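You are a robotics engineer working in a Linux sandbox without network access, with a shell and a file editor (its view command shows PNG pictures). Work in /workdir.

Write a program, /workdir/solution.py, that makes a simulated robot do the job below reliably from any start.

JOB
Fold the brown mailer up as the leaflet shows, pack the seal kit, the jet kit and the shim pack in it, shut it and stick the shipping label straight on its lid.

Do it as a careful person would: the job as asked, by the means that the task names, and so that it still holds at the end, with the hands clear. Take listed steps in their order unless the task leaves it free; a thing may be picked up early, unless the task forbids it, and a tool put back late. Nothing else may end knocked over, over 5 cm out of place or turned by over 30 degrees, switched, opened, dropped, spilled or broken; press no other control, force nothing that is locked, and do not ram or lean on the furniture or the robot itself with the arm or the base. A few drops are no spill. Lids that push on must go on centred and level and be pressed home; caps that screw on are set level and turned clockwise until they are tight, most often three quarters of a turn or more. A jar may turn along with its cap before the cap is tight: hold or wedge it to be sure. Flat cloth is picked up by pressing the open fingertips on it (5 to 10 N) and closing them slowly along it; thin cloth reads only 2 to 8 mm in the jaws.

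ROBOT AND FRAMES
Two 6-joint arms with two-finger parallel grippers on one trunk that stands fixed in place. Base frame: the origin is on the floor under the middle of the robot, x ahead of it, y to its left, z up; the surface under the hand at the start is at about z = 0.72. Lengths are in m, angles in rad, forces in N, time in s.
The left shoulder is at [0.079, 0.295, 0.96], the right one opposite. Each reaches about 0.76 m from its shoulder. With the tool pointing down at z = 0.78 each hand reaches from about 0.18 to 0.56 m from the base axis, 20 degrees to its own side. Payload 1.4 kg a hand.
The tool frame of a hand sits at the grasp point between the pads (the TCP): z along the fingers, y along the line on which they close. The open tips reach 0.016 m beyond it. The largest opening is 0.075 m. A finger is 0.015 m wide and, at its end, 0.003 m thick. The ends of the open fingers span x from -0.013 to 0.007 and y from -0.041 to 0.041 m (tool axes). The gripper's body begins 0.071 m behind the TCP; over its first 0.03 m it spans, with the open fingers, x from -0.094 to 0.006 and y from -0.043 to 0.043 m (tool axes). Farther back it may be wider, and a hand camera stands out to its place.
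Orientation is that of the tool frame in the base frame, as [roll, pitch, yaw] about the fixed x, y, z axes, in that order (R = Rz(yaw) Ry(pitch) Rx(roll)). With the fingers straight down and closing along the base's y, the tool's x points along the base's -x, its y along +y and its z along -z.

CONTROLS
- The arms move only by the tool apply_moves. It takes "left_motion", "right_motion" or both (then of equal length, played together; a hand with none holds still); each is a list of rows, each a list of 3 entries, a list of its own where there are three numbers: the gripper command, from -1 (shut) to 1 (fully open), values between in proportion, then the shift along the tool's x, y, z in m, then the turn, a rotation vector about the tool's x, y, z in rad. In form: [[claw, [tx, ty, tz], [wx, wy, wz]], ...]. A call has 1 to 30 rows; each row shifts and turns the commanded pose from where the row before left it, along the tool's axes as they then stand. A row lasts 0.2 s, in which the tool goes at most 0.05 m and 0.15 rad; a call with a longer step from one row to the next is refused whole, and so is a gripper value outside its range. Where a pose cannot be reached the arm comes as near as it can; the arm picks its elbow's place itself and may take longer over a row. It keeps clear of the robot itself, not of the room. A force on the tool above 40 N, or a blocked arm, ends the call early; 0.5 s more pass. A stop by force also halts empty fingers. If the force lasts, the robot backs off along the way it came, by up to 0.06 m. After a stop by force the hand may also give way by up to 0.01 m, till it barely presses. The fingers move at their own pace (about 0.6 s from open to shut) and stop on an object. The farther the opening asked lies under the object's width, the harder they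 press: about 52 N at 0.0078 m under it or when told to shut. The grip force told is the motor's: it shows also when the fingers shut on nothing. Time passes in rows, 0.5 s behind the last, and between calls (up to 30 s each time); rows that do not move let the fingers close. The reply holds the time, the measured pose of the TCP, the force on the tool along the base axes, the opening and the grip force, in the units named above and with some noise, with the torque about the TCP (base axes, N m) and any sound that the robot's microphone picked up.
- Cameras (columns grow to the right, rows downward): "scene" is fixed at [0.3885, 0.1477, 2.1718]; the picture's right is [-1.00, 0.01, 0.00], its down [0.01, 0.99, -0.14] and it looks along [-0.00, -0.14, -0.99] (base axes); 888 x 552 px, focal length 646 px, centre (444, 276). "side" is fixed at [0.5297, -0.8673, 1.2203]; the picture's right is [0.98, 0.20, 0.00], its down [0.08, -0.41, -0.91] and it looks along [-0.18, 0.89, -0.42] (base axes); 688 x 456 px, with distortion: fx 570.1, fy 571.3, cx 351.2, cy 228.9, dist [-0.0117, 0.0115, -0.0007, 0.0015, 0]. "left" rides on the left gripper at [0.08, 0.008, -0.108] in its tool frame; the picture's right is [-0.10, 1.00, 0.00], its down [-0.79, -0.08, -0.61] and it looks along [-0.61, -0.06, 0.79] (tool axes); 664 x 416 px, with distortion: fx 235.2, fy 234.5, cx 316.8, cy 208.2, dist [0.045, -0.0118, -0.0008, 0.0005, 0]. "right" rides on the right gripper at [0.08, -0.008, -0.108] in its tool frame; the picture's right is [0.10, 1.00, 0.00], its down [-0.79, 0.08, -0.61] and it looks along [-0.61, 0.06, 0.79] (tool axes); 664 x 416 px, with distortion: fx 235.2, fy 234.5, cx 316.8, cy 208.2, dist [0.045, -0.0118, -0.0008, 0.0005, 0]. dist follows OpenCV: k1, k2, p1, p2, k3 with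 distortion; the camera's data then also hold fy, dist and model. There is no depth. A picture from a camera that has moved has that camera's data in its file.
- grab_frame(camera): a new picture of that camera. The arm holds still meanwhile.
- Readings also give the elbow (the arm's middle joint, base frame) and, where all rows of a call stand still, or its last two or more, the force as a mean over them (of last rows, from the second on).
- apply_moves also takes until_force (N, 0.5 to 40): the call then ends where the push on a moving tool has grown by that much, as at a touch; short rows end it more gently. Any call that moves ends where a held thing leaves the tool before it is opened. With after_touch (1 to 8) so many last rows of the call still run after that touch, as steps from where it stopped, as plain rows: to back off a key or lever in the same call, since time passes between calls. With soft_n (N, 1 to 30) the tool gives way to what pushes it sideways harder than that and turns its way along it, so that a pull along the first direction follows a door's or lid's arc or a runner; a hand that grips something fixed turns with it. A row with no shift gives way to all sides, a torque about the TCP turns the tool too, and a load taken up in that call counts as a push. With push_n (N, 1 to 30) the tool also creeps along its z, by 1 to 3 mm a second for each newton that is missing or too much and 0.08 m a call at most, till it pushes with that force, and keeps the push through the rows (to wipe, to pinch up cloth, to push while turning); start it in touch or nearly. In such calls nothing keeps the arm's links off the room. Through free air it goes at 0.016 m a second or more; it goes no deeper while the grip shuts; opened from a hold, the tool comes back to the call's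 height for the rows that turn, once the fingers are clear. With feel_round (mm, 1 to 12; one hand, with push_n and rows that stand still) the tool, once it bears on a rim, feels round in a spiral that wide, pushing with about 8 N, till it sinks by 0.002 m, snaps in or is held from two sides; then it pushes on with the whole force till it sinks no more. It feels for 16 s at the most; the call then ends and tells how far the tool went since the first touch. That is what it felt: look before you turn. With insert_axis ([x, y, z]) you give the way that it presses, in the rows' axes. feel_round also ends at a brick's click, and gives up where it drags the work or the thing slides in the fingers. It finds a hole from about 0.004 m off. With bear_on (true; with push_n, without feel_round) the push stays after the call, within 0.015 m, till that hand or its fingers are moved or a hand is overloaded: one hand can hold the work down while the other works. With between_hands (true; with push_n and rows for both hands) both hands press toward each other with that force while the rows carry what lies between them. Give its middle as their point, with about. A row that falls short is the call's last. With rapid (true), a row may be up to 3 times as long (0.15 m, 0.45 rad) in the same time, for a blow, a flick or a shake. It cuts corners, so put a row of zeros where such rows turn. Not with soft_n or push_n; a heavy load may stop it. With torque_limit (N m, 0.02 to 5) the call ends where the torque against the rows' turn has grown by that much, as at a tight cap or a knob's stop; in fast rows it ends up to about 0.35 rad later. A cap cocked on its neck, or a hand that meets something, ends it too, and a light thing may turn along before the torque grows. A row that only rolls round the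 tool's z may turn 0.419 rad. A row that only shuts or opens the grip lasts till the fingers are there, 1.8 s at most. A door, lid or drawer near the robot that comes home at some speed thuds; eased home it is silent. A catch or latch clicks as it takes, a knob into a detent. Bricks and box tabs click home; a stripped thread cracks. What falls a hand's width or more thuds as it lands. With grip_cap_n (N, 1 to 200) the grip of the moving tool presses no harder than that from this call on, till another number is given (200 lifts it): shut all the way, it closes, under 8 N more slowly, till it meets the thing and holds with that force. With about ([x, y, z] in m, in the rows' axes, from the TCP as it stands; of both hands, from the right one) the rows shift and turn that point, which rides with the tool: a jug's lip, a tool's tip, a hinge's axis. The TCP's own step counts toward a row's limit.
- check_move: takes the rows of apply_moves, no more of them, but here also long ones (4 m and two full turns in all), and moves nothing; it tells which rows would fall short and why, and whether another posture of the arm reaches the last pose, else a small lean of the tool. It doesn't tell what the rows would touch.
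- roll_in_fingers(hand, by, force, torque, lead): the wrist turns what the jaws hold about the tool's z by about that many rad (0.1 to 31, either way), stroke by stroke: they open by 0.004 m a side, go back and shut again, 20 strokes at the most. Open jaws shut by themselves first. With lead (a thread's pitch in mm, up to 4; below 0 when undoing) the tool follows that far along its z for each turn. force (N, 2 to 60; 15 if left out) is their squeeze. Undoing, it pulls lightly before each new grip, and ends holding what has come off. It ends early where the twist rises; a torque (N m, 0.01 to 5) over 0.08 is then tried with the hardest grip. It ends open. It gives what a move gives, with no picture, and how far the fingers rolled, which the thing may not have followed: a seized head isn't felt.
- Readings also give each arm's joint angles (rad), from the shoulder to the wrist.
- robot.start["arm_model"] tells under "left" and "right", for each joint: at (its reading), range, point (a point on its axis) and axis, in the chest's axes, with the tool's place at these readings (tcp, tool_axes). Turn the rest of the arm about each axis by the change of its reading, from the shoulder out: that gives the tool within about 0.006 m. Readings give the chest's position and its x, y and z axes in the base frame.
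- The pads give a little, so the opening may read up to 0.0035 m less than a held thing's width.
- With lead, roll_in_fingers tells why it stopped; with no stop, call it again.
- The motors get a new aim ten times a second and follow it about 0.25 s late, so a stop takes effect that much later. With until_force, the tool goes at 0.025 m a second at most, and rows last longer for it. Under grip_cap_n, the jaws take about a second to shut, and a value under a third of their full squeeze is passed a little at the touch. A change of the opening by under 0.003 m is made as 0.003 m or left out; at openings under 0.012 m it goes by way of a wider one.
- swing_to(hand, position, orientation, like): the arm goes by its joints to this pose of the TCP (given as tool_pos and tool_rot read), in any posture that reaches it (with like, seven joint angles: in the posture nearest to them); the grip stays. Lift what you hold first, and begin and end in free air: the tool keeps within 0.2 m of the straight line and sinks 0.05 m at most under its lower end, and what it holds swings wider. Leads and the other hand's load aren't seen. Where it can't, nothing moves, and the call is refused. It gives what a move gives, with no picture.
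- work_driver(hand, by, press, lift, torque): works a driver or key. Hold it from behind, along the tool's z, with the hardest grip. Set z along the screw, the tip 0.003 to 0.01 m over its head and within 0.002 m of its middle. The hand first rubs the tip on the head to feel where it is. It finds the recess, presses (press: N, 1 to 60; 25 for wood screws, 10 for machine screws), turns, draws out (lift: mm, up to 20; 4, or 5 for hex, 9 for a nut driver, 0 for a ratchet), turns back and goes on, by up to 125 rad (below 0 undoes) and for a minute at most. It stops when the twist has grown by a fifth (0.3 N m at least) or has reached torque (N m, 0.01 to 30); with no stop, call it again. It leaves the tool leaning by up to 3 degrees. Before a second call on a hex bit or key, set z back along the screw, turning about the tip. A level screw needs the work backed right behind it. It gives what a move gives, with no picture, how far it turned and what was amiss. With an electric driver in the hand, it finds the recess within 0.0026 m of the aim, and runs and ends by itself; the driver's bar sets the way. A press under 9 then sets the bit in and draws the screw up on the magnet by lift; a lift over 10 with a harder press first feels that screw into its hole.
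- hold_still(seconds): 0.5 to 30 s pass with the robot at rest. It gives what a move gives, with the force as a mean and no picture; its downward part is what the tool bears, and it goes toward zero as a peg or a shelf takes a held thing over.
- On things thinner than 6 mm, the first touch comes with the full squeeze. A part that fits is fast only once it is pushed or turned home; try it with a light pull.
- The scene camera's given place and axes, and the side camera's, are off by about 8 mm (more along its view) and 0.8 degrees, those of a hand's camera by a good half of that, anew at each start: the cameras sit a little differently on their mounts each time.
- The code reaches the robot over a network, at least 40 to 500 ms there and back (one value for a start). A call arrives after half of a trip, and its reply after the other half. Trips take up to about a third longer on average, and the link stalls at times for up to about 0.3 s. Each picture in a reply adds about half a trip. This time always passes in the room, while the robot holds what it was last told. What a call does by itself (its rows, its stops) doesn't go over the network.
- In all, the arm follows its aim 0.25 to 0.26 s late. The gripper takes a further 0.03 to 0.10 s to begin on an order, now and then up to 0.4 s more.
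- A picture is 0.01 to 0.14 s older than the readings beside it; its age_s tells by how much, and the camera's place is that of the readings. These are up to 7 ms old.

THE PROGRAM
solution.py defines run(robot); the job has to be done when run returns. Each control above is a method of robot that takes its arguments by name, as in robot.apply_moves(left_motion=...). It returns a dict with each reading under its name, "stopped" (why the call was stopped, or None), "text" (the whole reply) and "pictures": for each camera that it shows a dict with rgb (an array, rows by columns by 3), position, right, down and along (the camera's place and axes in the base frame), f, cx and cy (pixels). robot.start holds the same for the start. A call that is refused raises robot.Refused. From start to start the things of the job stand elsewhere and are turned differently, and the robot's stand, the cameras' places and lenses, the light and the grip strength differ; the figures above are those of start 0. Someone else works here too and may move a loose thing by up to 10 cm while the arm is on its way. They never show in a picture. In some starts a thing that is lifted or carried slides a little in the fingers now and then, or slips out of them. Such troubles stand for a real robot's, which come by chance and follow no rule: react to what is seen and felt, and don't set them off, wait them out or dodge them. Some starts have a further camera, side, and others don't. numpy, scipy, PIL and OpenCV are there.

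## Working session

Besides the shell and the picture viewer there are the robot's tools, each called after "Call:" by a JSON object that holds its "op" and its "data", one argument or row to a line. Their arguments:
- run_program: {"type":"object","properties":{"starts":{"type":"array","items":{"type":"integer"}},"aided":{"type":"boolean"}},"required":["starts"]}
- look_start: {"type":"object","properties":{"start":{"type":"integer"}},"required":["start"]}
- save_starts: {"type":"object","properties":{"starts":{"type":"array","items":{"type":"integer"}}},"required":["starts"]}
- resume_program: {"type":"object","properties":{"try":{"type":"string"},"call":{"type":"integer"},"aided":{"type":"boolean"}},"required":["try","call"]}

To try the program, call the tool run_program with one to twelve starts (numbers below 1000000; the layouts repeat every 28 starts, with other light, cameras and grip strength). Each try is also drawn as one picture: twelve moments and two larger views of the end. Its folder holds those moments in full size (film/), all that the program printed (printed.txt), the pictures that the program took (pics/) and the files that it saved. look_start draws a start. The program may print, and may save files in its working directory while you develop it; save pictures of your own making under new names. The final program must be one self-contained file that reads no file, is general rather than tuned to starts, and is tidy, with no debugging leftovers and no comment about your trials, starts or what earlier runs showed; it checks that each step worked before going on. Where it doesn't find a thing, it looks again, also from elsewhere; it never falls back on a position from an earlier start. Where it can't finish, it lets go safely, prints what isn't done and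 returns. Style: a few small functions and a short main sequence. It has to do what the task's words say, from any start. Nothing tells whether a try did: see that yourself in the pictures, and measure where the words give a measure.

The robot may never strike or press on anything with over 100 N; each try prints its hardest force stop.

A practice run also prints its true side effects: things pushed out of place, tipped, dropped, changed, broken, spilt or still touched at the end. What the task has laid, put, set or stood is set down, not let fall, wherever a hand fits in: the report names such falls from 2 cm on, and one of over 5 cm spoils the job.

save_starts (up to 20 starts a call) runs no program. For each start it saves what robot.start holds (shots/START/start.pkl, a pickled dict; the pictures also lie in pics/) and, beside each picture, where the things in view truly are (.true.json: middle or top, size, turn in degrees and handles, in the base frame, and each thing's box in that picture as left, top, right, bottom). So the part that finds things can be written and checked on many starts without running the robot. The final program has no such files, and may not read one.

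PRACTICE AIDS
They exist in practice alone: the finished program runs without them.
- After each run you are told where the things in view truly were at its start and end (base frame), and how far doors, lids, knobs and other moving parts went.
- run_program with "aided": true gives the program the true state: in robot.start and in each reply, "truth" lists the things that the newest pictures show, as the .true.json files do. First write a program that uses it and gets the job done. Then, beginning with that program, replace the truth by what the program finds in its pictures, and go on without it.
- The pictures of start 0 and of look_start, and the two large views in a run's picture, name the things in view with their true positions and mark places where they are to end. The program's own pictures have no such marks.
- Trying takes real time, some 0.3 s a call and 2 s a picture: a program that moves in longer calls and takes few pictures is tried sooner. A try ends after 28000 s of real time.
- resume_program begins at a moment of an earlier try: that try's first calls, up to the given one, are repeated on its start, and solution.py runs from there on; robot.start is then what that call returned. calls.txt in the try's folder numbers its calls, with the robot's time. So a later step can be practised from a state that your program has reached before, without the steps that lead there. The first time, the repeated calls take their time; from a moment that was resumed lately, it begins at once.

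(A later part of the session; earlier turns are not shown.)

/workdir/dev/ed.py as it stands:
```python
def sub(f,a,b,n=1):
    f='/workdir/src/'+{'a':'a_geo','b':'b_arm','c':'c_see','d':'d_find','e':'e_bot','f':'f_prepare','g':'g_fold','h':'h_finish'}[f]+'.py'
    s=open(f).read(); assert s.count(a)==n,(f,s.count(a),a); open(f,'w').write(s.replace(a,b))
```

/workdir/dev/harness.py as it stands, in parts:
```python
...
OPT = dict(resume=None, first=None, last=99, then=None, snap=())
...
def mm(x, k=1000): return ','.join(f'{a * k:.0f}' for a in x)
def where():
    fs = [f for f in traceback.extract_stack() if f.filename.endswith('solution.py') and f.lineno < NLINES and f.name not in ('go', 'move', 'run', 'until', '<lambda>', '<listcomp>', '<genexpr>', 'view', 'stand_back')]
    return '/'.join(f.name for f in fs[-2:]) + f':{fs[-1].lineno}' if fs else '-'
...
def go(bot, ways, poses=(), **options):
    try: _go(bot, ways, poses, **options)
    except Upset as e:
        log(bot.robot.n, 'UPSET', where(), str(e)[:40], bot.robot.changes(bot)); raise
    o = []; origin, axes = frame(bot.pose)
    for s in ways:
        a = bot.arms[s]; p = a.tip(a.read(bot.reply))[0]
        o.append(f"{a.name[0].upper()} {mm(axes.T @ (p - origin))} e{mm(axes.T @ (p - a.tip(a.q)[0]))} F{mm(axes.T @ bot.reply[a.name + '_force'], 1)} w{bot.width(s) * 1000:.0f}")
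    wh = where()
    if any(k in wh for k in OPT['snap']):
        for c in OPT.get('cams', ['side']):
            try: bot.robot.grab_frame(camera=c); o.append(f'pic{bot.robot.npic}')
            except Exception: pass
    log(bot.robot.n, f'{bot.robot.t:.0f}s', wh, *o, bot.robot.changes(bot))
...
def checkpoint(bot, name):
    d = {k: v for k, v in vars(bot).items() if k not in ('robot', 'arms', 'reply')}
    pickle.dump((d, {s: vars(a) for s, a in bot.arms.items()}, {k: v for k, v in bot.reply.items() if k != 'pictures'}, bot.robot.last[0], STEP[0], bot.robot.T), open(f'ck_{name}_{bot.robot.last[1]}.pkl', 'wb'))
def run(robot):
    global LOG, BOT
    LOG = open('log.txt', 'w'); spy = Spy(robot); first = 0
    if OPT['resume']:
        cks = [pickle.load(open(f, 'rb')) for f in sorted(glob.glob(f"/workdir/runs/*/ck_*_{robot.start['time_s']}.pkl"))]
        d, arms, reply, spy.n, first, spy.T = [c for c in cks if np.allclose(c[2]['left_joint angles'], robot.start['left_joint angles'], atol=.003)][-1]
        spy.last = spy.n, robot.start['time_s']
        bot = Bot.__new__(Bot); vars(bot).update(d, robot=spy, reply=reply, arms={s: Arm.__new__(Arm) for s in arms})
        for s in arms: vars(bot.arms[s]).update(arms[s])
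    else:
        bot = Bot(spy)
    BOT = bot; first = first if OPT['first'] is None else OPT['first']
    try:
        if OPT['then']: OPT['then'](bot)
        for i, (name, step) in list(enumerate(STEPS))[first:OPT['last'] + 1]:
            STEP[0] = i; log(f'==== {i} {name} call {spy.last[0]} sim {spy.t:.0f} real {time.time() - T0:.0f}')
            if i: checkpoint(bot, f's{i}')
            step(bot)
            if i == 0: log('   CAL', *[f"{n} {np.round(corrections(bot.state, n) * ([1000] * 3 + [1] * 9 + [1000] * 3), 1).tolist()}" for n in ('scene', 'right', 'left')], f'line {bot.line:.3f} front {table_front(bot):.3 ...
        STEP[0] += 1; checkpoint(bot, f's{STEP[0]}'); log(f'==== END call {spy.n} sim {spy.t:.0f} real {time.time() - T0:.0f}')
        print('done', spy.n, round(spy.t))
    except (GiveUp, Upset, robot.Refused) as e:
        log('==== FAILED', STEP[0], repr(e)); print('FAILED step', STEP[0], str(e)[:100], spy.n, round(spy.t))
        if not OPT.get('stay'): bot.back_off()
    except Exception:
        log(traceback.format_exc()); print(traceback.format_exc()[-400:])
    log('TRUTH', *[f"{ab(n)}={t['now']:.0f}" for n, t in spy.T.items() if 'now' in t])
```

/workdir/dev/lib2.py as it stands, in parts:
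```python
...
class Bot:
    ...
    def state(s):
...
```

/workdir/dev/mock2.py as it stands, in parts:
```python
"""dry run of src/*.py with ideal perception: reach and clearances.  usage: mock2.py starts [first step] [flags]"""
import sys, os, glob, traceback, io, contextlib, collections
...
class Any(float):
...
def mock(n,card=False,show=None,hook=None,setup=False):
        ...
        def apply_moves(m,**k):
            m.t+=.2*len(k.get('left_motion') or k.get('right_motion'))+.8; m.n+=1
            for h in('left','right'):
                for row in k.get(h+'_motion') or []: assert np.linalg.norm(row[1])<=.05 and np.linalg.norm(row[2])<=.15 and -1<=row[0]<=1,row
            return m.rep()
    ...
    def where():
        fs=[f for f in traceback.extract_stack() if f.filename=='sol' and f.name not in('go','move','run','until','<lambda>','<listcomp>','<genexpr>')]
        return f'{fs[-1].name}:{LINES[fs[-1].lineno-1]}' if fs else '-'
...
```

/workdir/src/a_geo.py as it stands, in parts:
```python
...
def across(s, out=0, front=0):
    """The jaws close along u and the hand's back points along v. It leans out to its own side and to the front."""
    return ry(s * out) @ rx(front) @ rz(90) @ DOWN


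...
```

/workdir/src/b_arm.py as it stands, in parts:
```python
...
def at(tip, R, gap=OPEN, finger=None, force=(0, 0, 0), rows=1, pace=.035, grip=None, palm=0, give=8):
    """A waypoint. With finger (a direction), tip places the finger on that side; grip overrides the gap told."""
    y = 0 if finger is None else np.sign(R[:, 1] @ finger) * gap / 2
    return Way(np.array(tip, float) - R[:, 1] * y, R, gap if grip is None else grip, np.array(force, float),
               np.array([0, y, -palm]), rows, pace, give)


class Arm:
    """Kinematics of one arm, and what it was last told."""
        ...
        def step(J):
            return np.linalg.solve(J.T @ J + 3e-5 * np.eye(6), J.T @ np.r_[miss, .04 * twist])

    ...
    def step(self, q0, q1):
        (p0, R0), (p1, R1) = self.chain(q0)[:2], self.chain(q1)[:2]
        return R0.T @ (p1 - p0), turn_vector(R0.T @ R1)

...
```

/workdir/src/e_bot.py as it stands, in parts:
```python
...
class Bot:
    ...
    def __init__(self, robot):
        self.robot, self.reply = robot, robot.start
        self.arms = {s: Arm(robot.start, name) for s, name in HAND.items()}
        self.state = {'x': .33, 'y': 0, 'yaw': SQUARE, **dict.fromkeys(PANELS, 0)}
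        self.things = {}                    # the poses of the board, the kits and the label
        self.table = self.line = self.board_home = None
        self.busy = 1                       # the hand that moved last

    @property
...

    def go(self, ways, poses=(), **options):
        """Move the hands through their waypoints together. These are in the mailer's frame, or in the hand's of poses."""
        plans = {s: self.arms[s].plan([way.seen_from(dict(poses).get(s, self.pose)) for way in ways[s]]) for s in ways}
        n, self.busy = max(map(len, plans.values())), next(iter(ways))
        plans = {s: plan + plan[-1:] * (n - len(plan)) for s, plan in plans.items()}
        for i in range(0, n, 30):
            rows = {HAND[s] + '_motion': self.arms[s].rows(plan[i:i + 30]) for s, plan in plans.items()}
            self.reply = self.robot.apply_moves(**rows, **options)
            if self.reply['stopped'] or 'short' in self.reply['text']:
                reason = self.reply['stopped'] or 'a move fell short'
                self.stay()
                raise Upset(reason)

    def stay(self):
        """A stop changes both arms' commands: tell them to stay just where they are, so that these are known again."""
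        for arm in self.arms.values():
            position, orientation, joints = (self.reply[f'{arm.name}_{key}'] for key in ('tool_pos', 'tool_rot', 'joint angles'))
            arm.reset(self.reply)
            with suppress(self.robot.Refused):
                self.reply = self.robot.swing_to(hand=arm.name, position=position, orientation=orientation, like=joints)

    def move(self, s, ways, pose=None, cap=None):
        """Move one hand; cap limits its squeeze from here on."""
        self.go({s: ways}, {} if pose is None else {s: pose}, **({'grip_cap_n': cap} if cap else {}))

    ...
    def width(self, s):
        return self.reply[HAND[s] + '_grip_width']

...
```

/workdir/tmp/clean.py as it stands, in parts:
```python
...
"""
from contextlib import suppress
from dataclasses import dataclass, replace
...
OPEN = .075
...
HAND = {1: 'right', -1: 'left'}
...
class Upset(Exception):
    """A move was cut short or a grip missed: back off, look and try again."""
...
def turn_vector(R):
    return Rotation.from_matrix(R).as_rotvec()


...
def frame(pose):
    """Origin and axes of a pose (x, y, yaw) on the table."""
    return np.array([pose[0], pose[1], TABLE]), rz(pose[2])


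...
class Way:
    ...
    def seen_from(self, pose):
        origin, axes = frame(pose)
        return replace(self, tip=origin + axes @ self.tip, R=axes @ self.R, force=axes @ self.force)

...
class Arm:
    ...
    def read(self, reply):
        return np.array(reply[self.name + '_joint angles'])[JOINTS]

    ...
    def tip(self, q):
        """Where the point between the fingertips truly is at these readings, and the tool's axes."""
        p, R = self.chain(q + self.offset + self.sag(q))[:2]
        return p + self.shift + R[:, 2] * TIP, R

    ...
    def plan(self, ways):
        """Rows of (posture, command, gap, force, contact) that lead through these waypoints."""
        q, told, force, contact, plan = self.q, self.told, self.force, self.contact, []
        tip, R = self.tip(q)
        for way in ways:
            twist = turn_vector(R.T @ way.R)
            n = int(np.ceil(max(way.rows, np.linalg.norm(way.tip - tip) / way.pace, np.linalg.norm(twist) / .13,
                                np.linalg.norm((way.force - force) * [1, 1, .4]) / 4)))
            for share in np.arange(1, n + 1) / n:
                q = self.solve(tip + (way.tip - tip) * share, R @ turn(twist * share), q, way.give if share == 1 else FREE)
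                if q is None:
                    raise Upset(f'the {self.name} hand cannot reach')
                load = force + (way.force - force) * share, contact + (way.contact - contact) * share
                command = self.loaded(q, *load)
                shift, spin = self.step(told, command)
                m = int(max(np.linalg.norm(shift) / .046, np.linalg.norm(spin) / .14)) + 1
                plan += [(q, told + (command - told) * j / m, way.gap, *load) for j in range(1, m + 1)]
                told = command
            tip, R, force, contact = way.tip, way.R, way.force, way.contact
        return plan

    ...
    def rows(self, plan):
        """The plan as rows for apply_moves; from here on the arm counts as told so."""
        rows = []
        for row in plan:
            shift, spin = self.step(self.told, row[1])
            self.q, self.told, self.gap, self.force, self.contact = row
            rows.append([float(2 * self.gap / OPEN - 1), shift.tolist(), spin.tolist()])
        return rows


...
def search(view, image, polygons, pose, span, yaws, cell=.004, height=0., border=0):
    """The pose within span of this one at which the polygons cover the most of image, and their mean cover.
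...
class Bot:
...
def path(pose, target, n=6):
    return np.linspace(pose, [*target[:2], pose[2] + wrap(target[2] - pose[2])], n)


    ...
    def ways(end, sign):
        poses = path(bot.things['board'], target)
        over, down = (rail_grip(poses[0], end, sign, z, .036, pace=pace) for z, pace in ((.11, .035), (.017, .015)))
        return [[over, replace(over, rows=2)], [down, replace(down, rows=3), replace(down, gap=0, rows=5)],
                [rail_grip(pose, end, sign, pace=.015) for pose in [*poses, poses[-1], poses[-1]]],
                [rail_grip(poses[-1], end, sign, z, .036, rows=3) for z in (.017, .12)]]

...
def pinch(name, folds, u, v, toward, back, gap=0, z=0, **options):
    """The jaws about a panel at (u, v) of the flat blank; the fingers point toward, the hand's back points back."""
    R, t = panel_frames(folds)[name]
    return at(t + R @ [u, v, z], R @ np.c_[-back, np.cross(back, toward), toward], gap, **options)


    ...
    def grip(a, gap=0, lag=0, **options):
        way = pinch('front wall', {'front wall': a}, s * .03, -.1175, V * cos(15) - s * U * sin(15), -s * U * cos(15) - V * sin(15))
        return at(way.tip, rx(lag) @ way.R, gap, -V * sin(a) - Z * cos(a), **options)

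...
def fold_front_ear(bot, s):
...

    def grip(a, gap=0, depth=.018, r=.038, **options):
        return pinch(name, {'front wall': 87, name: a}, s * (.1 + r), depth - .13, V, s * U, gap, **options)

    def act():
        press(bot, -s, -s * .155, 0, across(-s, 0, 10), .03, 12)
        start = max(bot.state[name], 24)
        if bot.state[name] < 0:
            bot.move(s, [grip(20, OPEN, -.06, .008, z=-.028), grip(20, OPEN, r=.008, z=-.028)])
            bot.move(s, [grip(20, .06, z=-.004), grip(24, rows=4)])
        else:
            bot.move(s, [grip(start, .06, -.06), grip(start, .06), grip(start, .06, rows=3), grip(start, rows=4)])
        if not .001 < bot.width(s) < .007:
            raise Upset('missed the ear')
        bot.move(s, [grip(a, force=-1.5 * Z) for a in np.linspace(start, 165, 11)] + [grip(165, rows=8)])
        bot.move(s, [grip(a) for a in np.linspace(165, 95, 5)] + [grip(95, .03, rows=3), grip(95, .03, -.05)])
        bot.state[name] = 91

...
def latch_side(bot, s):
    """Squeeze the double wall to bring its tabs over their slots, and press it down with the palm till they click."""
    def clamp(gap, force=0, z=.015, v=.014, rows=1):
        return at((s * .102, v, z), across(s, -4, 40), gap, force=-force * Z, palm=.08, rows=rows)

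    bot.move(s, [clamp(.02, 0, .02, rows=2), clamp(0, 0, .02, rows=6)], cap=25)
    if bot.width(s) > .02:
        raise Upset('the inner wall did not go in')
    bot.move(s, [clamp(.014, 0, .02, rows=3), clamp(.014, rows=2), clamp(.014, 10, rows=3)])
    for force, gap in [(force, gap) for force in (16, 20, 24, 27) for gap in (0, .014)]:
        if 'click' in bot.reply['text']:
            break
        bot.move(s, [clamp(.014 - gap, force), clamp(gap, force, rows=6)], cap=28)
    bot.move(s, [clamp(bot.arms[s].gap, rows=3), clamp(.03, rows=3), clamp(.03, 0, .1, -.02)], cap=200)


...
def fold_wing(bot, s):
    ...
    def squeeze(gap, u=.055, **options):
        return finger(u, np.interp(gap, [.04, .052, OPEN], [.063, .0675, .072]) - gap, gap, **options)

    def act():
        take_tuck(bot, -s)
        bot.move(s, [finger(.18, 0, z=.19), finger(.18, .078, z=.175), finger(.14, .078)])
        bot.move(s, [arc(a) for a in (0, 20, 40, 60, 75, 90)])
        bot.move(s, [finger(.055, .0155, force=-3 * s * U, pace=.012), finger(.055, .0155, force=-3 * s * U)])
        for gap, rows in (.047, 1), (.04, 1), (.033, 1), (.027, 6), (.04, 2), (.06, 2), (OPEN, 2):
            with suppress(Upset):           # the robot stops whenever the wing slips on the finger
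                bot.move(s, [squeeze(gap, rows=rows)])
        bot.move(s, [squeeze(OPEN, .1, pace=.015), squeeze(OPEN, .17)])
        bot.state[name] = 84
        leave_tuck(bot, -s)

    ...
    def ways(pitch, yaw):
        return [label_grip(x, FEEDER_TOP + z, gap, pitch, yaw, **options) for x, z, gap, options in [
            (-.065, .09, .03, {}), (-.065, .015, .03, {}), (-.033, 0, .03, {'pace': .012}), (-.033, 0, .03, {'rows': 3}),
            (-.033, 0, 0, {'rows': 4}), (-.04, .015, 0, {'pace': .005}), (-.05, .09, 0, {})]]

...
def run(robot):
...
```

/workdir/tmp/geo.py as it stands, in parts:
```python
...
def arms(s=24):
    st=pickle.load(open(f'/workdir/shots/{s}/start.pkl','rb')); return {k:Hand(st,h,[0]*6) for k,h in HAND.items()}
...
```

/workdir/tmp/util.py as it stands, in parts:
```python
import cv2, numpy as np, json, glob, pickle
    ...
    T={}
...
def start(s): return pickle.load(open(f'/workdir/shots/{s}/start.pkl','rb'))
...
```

```bash
cd /workdir/dev; cat > /tmp/e2.py <<'EOF'
from ed import sub
sub('a', "from contextlib import suppress", "import re\nfrom contextlib import suppress")
s = open('../src/e_bot.py').read()
a, b = s.index("    def go("), s.index("    def stay(")
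s = s[:a] + '''    def go(self, ways, poses=(), **options):
        """Move the hands through their waypoints together. These are in the mailer's frame, or in the hand's of poses."""
        self.busy = next(iter(ways))
        self.play({s: [way.seen_from(dict(poses).get(s, self.pose)) for way in ways[s]] for s in ways}, options)

    def play(self, ways, options):
        """The same in the base frame. It goes on after a stop that only tells that card slid out from between open fingers."""
        plans = {s: self.arms[s].plan(ways[s]) for s in ways}
        n = max(map(len, plans.values()))
        plans = {s: plan + plan[-1:] * (n - len(plan)) for s, plan in plans.items()}
        self.last.update({s: ways[s][-1:] for s in ways})
        for i in range(0, n, 30):
            rows = {HAND[s] + '_motion': self.arms[s].rows(plan[i:i + 30]) for s, plan in plans.items()}
            self.reply = self.robot.apply_moves(**rows, **options)
            if self.reply['stopped'] or 'short' in self.reply['text']:
                reason = self.reply['stopped'] or 'a move fell short'
                self.stay()
                slip = re.search(r'row (\\d+) \\((\\w+) hand\\): the held thing left', reason)
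                rest = slip and {**self.last, **{s: ways[s][plans[s][min(i + int(slip[1]), n - 1)][-1]:] for s in ways}}
                if slip and rest[1 if slip[2] == 'right' else -1][0].gap:
                    return self.play(rest, options)
                raise Upset(reason)

''' + s[b:]
open('../src/e_bot.py', 'w').write(s)
sub('e', """        self.busy = 1                       # the hand that moved last
""", """        self.busy, self.last = 1, {}        # the hand that moved last, and where each was last sent
""")
sub('b', "Rows of (posture, command, gap, force, contact) that", "Rows of (posture, command, gap, force, contact, number of the waypoint) that")
sub('b', "        for way in ways:\n            twist", "        for number, way in enumerate(ways):\n            twist")
sub('b', "way.gap, *load) for j", "way.gap, *load, number) for j")
sub('b', "self.force, self.contact = row\n", "self.force, self.contact, _ = row\n")
sub('h', """        for gap, rows in (.047, 1), (.04, 1), (.033, 1), (.027, 6), (.04, 2), (.06, 2), (OPEN, 2):
            with suppress(Upset):           # the robot stops whenever the wing slips on the finger
                bot.move(s, [squeeze(gap, rows=rows)])
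        bot.move(s, [squeeze(OPEN, .1, pace=.015), squeeze(OPEN, .17)])
""", """        bot.move(s, [squeeze(gap) for gap in np.linspace(.047, .027, 5)] + [squeeze(.027, rows=8)])
        bot.move(s, [squeeze(gap) for gap in (.037, .047, .06, OPEN, OPEN)] + [squeeze(OPEN, .1, pace=.015), squeeze(OPEN, .17)])
""")
sub('g', """    def grip(a, gap=0, depth=.018, r=.038, **options):
        return pinch(name, {'front wall': 87, name: a},""", """    def grip(a, gap=0, depth=.018, r=.038, **options):
        wall = np.interp(a, [24, 50], [bot.state['front wall'], min(bot.state['front wall'], 87)])
        return pinch(name, {'front wall': wall, name: a},""")
sub('g', "[grip(20, OPEN, -.06, .008, z=-.028), grip(20, OPEN, r=.008, z=-.028)]", "[grip(20, OPEN, depth, .014, z=-.028, pace=pace) for depth, pace in ((-.06, .035), (.018, .02))]")
sub('g', "def clamp(gap, force=0, z=.015, v=.014, rows=1):", "def clamp(gap, force=0, z=.015, v=.022, rows=1):")
sub('g', "palm=.08, rows=rows)", "palm=.09, rows=rows)")
sub('g', "for force in (16, 20, 24, 27) for", "for force in (18, 24, 28, 31, 34) for")
h = open('harness.py').read()
h = h.replace("""w{bot.width(s) * 1000:.0f}")""", """w{bot.width(s) * 1000:.0f}" + (' r' + mm(axes.T @ turn_vector(a.tip(a.read(bot.reply))[1] @ a.tip(a.q)[1].T), 57.3) if OPT.get('rot') else ''))""")
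h = h.replace("'go', 'move', 'run',", "'go', 'play', 'travel', 'move', 'run',")
h = h.replace("for s in arms: vars(bot.arms[s]).update(arms[s])", "for s in arms: vars(bot.arms[s]).update(arms[s])\n        vars(bot).setdefault('last', {}); vars(bot).setdefault('busy', 1)")
h = h.replace("if k not in ('robot', 'arms', 'reply')}", "if k not in ('robot', 'arms', 'reply', 'last')}")
open('harness.py', 'w').write(h)
m = open('mock2.py').read()
m = m.replace("'go','move','run',", "'go','play','move','run',")
open('mock2.py', 'w').write(m)
EOF
PYTHONPATH=. python /tmp/e2.py; cd ..; sed -n 120,184p dev/mock2.py | grep -n -E "go\b|plan" | cut -c1-220; python dev/mock2.py 24,18 | cut -c1-150; ls runs/079_start24/pics | grep -c side; ls runs/079_start25/pics | grep -c side;  ls shots/24/pics shots/25/pics shots/23/pics | grep side
```

```text
3:                if i%2 and i<len(plans[s])-1: continue
18:    go=Bot.go
20:        try: plans={s:b.arms[s].plan([w.seen_from(dict(poses).get(s,b.pose)) for w in ways[s]]) for s in ways}
23:        watch(plans)
24:        if hook: hook(b,plans,where(),g)
25:        for s,p in plans.items():
27:        n=max(map(len,plans.values())); robot.t+=.2*n+.8*((n+29)//30); robot.n+=(n+29)//30; b.reply=robot.rep()
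28:    Bot.go=go2
32:        try: plan=a.plan([w.seen_from(pose) for w in ways])
35:        for r in plan:
start 24: t=776 calls=238 pics=120 line=0.032 front=0.17
  6 overfold_front_wall:g185 arms 11 3/10 8 5
start 18: t=761 calls=234 pics=117 line=-0.040 front=0.27
  9 roll_side:g248 board 6 -1 body 16/25
2
2
000_side.json
000_side.png
000_side.true.json
000_side.json
000_side.png
000_side.true.json
000_side.json
000_side.png
000_side.true.json
```

```bash
cd /workdir; dev/build "OPT.update(resume=True, snap=('latch_side',), cams=['side'], rot=True)"
```

```text
(no output)
```

Call:
{"op": "resume_program", "data": {
  "try": "runs/079_start24",
  "call": 237,
  "aided": true
}}

```text
start 24: the program ran to its end; ended at 881 s after 178 calls; force stops 0; side effects: none; picture: runs/080_start24/film.png
truly, at the start (base frame, m): brown mailer middle [0.377, -0.019, 0.721], turned -99.0 degrees; seal kit middle [0.435, 0.419, 0.74], turned -98.0 degrees; brown mailer inside top [0.381, -0.02, 0.723], turned -99.0 degrees; jet kit middle [0.593, 0.397, 0.74], turned -98.0 degrees; shim pack middle [0.514, 0.408, 0.74], turned -98.0 degrees; shipping label middle [0.529, -0.328, 0.795], turned -68.0 degrees; label feeder middle [0.564, -0.314, 0.757], turned -68.0 degrees; brown mailer right inner wall middle [0.344, -0.233, 0.721], turned to 0.0 degrees (shut 90.0, open 0.0); brown mailer right wall top middle [0.35, -0.195, 0.721], turned to 0.0 degrees (shut 90.0, open 0.0); brown mailer right outer wall middle [0.356, -0.157, 0.721], turned to 0.0 degrees (shut 90.0, open 0.0); brown mailer right back ear middle [0.452, -0.16, 0.721], turned to 0.0 degrees (shut 90.0, open 0.0); brown mailer right lid wing middle [0.55, -0.166, 0.721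], turned to 0.0 degrees (shut 90.0, open 0.0); brown mailer right front ear middle [0.263, -0.131, 0.721], turned to -0.0 degrees (shut 90.0, open 0.0); parts order board middle [0.512, 0.398, 0.734], turned 172.0 degrees; brown mailer left inner wall middle [0.41, 0.194, 0.721], turned to 0.0 degrees (shut 90.0, open 0.0)
truly, at the end (base frame, m): brown mailer middle [0.445, 0.026, 0.721], turned -83.0 degrees; seal kit middle [0.437, -0.028, 0.731], turned -176.0 degrees; brown mailer inside top [0.449, 0.027, 0.723], turned -83.0 degrees; jet kit middle [0.432, 0.086, 0.731], turned -173.0 degrees; shim pack middle [0.434, 0.029, 0.731], turned -174.0 degrees; shipping label middle [0.529, -0.328, 0.795], turned -68.0 degrees; brown mailer left lid wing middle [0.467, 0.127, 0.853], turned to 78.3 degrees (shut 90.0, open 0.0); brown mailer right lid wing middle [0.49, -0.065, 0.853], turned to 81.6 degrees (shut 90.0, open 0.0); brown mailer right wall top middle [0.456, -0.073, 0.793], turned to 82.0 degrees (shut 90.0, open 0.0); brown mailer left wall top middle [0.433, 0.126, 0.793], turned to 75.1 degrees (shut 90.0, open 0.0); label feeder middle [0.564, -0.314, 0.757], turned -68.0 degrees; brown mailer right outer wall middle [0.457, -0.076, 0.757], turned to 89.7 degrees (shut 90.0, open 0.0); brown mailer right front ear middle [0.422, -0.077, 0.756], turned to 89.6 degrees (shut 90.0, open 0.0); brown mailer left outer wall middle [0.432, 0.129, 0.757], turned to 89.8 degrees (shut 90.0, open 0.0); brown mailer right inner wall middle [0.456, -0.069, 0.758], turned to 97.3 degrees (shut 90.0, open 0.0); parts order board middle [0.48, 0.43, 0.734], turned 170.0 degrees
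truly, parts that move: brown mailer right inner wall turns from 90 (shut) to 0 (open) degrees: 0 at the start, 0 to 121.3 on the way, 97.3 at the end; brown mailer right wall top turns from 90 (shut) to 0 (open) degrees: 0 at the start, -0.2 to 82.8 on the way, 82 at the end; brown mailer right outer wall turns from 90 (shut) to 0 (open) degrees: 0 at the start, -0.5 to 90.4 on the way, 89.7 at the end; brown mailer right back ear turns from 90 (shut) to 0 (open) degrees: 0 at the start, 0 to 172 on the way, 89.6 at the end; brown mailer right lid wing turns from 90 (shut) to 0 (open) degrees: 0 at the start, 0 to 148.3 on the way, 81.6 at the end; brown mailer right front ear turns from 90 (shut) to 0 (open) degrees: -0 at the start, -78.9 to 159.9 on the way, 89.6 at the end; brown mailer left inner wall turns from 90 (shut) to 0 (open) degrees: 0 at the start, 0 to 123.4 on the way, 104.1 at the end; brown mailer left wall top turns from 90 (shut) to 0 (open) degrees: 0 at the start, -0.2 to 86.4 on the way, 75.1 at the end
FAILED step 14 the lid does not stay shut 411 872
```

```bash
cd /workdir; dev/lg 080_start24 10 | grep -E "latch|!!" | sed -E "s/latch_side:[0-9]+/l/; s/^[0-9]+ [0-9]+s //" | cut -c1-120; dev/sm 080_start24 11 | cut -c1-130 | grep -v find_; dev/lg 080_start24 14 | sed -E "s/ r[-0-9]+,[-0-9]+,[-0-9]+//g" | cut -c1-150 | head -24
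```

```text
l R 99,15,22 e-3,-7,2 F-1,0,2 w10 r-1,1,1 pic3 M-5,18,2/3 rwt=58
l R 97,16,19 e-5,-6,4 F0,-2,13 w12 r-1,1,1 pic4 M-5,17,1/3 riw=117 rwt=62
l R 99,15,17 e-3,-7,2 F3,-5,21 w10 r-1,1,1 pic5 M-6,17,1/3 rwt=64
l R 97,14,17 e-5,-8,2 F0,-3,19 w14 r-1,1,1 pic6 M-6,17,1/3 riw=111 rwt=66
l R 99,13,15 e-3,-9,-0 F4,-4,26 w10 r-2,0,1 pic7 M-6,17,1/3 rwt=70
l R 97,13,15 e-5,-9,-0 F-0,-3,24 w14 r-2,1,1 pic8 M-6,17,1/3 riw=109
l R 101,11,9 e-1,-12,-6 F3,-5,28 w10 r-2,0,1 pic9 M-6,17,1/3 riw=106 rwt=74
264 !! l  heard: click, click
l R 101,10,9 e-1,-12,-6 F-1,-3,27 w14 r-2,0,1 pic10 M-6,17,1/3 riw=98 rwt=83
l R 101,-19,99 e-2,1,-1 F-2,1,-1 w30 r-0,0,0 pic11 M-6,17,1/3
==== 11 stand the box ready call 269 sim 591 real 944
   LOOK#2 pic17 417,5/-90.1 moved 2,5/-0.1 err -12,-1/-0.1 LID 0>0(-1?)
==== 12 pack the kits call 277 sim 612 real 982
   SURVEY pic19 seal kit 392,452/80 err -11,-2/0 z0.020 T0 jet kit 548,423/82 err -13,-4/2 z0.020 T0 shim pack 470,438/80 err -12,
   SURVEY pic22 seal kit 409,-47/-1 err -9,-3/1 z0.011 T0 jet kit 548,423/82 err -13,-4/2 z0.020 T0 shim pack 470,438/80 err -12,-
   LOOK#3 pic25 417,6/-90.2 moved -0,1/-0.1 err -12,-0/-0.2
   SURVEY pic28 seal kit 409,-43/-6 err -7,-3/-3 z0.011 T0 jet kit 410,65/-2 err -14,-3/-1 z0.011 T0 shim pack 470,437/80 err -12,
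   LOOK#4 pic31 416,9/-91.3 moved -1,3/-1.0 err -12,-0/-0.3
   SURVEY pic34 seal kit 403,-45/-3 err -13,-2/0 z0.011 T0 jet kit 411,67/-1 err -13,-3/0 z0.011 T0 shim pack 405,13/0 err -14,-2/
   LOOK#5 pic37 416,9/-91.3 moved -0,0/-0.1 err -12,-1/-0.3
==== 13 fold the wings call 332 sim 733 real 1193
   LOOK#6 pic40 416,7/-89.3 moved 0,-2/2.0 err -12,-0/-0.3 rw 84>95(82) LID 0>2(-1?)
   LOOK#7 pic43 414,7/-89.0 moved -2,0/0.4 err -13,-0/0.0 lw 84>78(78) LID 2>5(1?)
==== 14 shut the lid call 354 sim 783 real 1342
   LOOK#8 pic45 417,10/-89.1 moved 3,4/-0.1 err -12,0/-0.1 LID 45>2(-1) TK 55>51(53)
   raise the tuck flap slipped off the finger shut_lid/act:1425
   LOOK#9 pic48 418,9/-89.2 moved 0,-1/-0.1 err -11,-1/-0.2 LID 2>2(-1?) TK 55>53(53?)
   LOOK#10 pic50 417,10/-89.1 moved -1,1/0.0 err -13,0/-0.1 LID 45>2(-1) TK 53>53(55)
   raise the tuck flap slipped off the finger shut_lid/act:1425
   LOOK#11 pic53 418,9/-89.2 moved 1,-1/-0.0 err -12,-1/-0.2 LID 2>2(-1?) TK 55>53(55?)
   LOOK#12 pic55 425,16/-86.2 moved 7,7/3.0 err -12,-1/-0.2 LID 45>2(-1) TK 53>53(55)
   raise the tuck flap slipped off the finger shut_lid/act:1425
   LOOK#13 pic58 425,16/-86.3 moved 0,-0/-0.1 err -12,-1/-0.3 LID 2>2(-1?) TK 55>53(55?)
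   LOOK#14 pic60 432,25/-83.4 moved 8,10/2.9 err -13,-1/-0.4 LID 45>2(-1) TK 53>52(55)
   raise the tuck flap slipped off the finger shut_lid/act:1425
   LOOK#15 pic63 433,25/-83.3 moved 0,-1/0.1 err -12,-1/-0.3 LID 2>2(-1?) TK 55>52(55?)
==== FAILED 14 GiveUp('the lid does not stay shut')
TRUTH riw=97 rwt=82 row=90 rbe=90 rw=82 rfe=90 liw=104 lwt=75 lfe=90 low=90 lbe=90 lw=78 B=91 LID=-1 F=90 TK=55
==== 14 shut the lid call 354 sim 783 real 1342
358 790s take_tuck:1359 R 15,48,235 e3,0,0 F3,-3,7 w2 M-0,13,1/-0 LID=3
359 794s act:1415 R 13,9,201 e1,1,2 F0,0,5 w2 M-3,15,1/-0 TK=75
360 796s act:1416 R 15,-20,158 e3,1,-4 F-4,2,3 w31 M-3,15,1/-0 LID=14 TK=101
361 798s act:1420 R 21,-69,109 e9,-2,-8 F1,-0,2 w30 M-3,15,1/-0 LID=-1 TK=53
   LOOK#8 pic45 417,10/-89.1 moved 3,4/-0.1 err -12,0/-0.1 LID 45>2(-1) TK 55>51(53)
   raise the tuck flap slipped off the finger act:1425
   LOOK#9 pic48 418,9/-89.2 moved 0,-1/-0.1 err -11,-1/-0.2 LID 2>2(-1?) TK 55>53(53?)
373 816s act:1419 R 15,-12,171 e4,-4,-5 F3,-3,3 w31 M-1,12,1/0 LID=9 TK=95
374 819s act:1420 R 22,-69,109 e10,-3,-8 F-0,0,1 w30 M-1,12,1/0 LID=-1 TK=55
   LOOK#10 pic50 417,10/-89.1 moved -1,1/0.0 err -13,0/-0.1 LID 45>2(-1) TK 53>53(55)
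   raise the tuck flap slipped off the finger act:1425
   LOOK#11 pic53 418,9/-89.2 moved 1,-1/-0.0 err -12,-1/-0.2 LID 2>2(-1?) TK 55>53(55?)
386 836s act:1419 R 15,-14,167 e3,-6,-8 F0,0,4 w31 M-8,19,1/3 LID=9 TK=96
387 839s act:1420 R 21,-69,108 e9,-3,-9 F0,-0,2 w30 M-8,19,1/3 LID=-1 TK=55
   LOOK#12 pic55 425,16/-86.2 moved 7,7/3.0 err -12,-1/-0.2 LID 45>2(-1) TK 53>53(55)
   raise the tuck flap slipped off the finger act:1425
   LOOK#13 pic58 425,16/-86.3 moved 0,-0/-0.1 err -12,-1/-0.3 LID 2>2(-1?) TK 55>53(55?)
399 856s act:1419 R 15,-16,166 e3,-8,-10 F-1,-0,4 w31 M-9,21,1/3 LID=10 TK=97
400 859s act:1420 R 22,-70,107 e10,-4,-10 F-0,1,0 w30 M-9,21,1/3 LID=-1 TK=55
   LOOK#14 pic60 432,25/-83.4 moved 8,10/2.9 err -13,-1/-0.4 LID 45>2(-1) TK 53>52(55)
   raise the tuck flap slipped off the finger act:1425
   LOOK#15 pic63 433,25/-83.3 moved 0,-1/0.1 err -12,-1/-0.3 LID 2>2(-1?) TK 55>52(55?)
==== FAILED 14 GiveUp('the lid does not stay shut')
```

```bash
cd /workdir; ls runs/080_start24/pics | grep side | grep png | head -12 | tr '\n' ' '; python - <<'EOF'
import cv2, glob, numpy as np
fs = sorted(glob.glob('/workdir/runs/080_start24/pics/*side.png'))
ims = [cv2.resize(cv2.imread(f)[90:270, 230:430], None, fx=3, fy=3, interpolation=cv2.INTER_CUBIC) for f in (fs[2], fs[5], fs[8])]
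cv2.imwrite('/workdir/tmp/v.png', np.hstack(ims))
EOF
```

```text
294_side.png 296_side.png 298_side.png 300_side.png 302_side.png 305_side.png 307_side.png 309_side.png 311_side.png 
```

View /workdir/tmp/v.png

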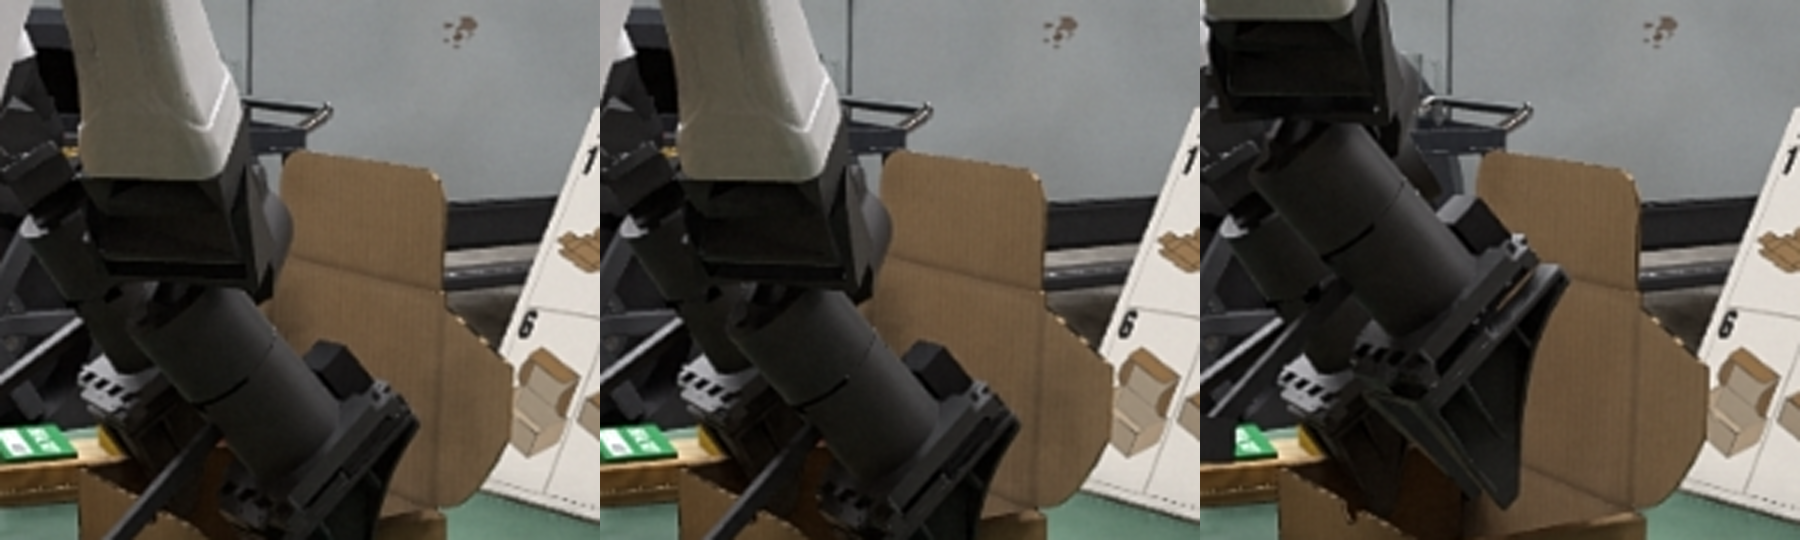

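```bash
cd /workdir; python - <<'EOF'
import cv2, glob, numpy as np
fs = sorted(glob.glob('/workdir/runs/080_start24/pics/*side.png'))
ims = [cv2.resize((255 * (cv2.imread(f)[205:325, 260:390] / 255.) ** .5).astype(np.uint8), None, fx=4, fy=4, interpolation=cv2.INTER_CUBIC) for f in (fs[1], fs[4], fs[7])]
cv2.imwrite('/workdir/tmp/v.png', np.hstack(ims))
EOF
```

```text
(no output)
```

View /workdir/tmp/v.png

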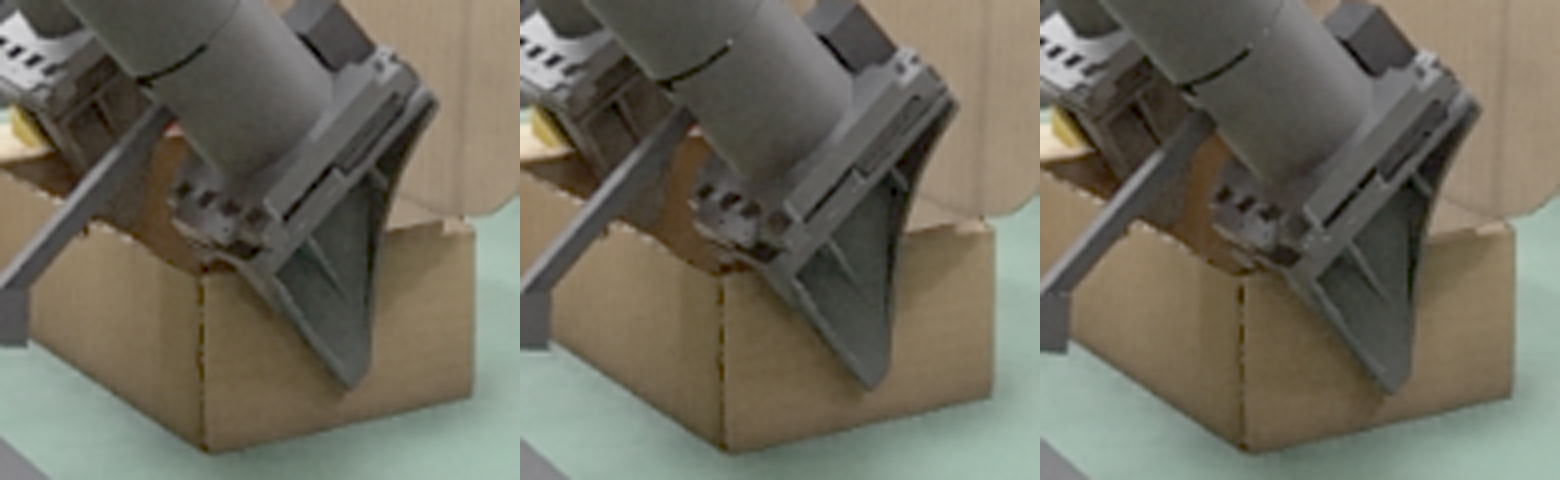

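```bash
cd /workdir
dev/lg 080_start24 13 | sed -E "s/ r[-0-9]+,[-0-9]+,[-0-9]+//g" | cut -c1-130 | sed -n 9,16p; python - <<'EOF'
import sys; sys.path[:0] = ['/workdir/dev', '/workdir/tmp']
import util, numpy as np
exec(open('/workdir/src/a_geo.py').read()); exec(open('/workdir/src/b_arm.py').read())
st = util.start(24)
for s, pose in ((1, (.395, .103, -90)), (1, (.396, .24, -90)), (1, (.396, .17, -90)), (1, (.395, -.03, -90)), (-1, (.395, .02, -90)), (-1, (.395, -.04, -90)), (1, (.36, .0, -90))):
    arm = Arm(st, HAND[s]); o = []
    for F in (24, 27, 31, 34):
        row = arm.plan([at((s * .102, .022, .015), across(s, -4, 40), 0, force=-F * Z, palm=.09).seen_from(pose)])[-1]
        d, r = arm.step(row[0], row[1]); o.append(f'{np.linalg.norm(d) * 1000:.0f}mm/{np.degrees(np.abs(row[0] - row[1]).max()):.1f}')
    print(s, pose, o)
EOF
grep -h "blocked" runs/0[67]*/log.txt | cut -c1-90 | sort | uniq | head
```

```text
   LOOK#6 pic40 416,7/-89.3 moved 0,-2/2.0 err -12,-0/-0.3 rw 84>95(82) LID 0>2(-1?)
347 765s take_tuck:1359 R 16,57,237 e4,1,2 F2,-5,8 w2 M-0,12,1/0
348 767s act:1386 L -143,105,144 e-3,1,2 F-1,3,1 w53 M-0,12,1/0
349 770s act:1387 L -92,41,144 e2,-0,2 F-2,3,-0 w53 M-0,12,1/0 lw=90
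350 772s act:1388 L -50,37,147 e5,-4,5 F-3,-5,0 w53 M-0,12,1/0 lw=129
351 775s act:1389 L -54,46,144 e1,-4,2 F-0,-3,1 w27 M-0,11,1/0 lw=150 LID=2
352 778s act:1390 L -173,35,140 e-3,1,-2 F3,-7,0 w75 M-0,11,1/0 lw=78
353 781s leave_tuck:1366 R 202,2,238 e2,2,-2 F-1,3,2 w50 M-0,11,1/0
1 (0.395, 0.103, -90) ['111mm/7.1', '124mm/8.0', '142mm/9.1', '155mm/10.0']
1 (0.396, 0.24, -90) ['137mm/8.9', '154mm/10.0', '175mm/11.5', '192mm/12.6']
1 (0.396, 0.17, -90) ['123mm/8.0', '137mm/9.0', '157mm/10.3', '171mm/11.3']
1 (0.395, -0.03, -90) ['98mm/8.5', '110mm/9.5', '126mm/10.9', '138mm/12.0']
-1 (0.395, 0.02, -90) ['99mm/8.3', '111mm/9.4', '127mm/10.7', '138mm/11.8']
-1 (0.395, -0.04, -90) ['103mm/7.5', '116mm/8.4', '133mm/9.7', '145mm/10.6']
1 (0.36, 0.0, -90) ['91mm/7.6', '102mm/8.5', '116mm/9.8', '127mm/10.7']
   raise stopped in row 8 (left hand): the arm was blocked; the commanded pose is now the 
232 !! act/latch_side:1145 stopped in row 8 (left hand): the arm was blocked; the commande
232 UPSET act/latch_side:1145 stopped in row 8 (left hand): the arm was blocked; the comma
258 !! act/latch_side:1189 stopped in row 5 (right hand): the arm was blocked; the command
```

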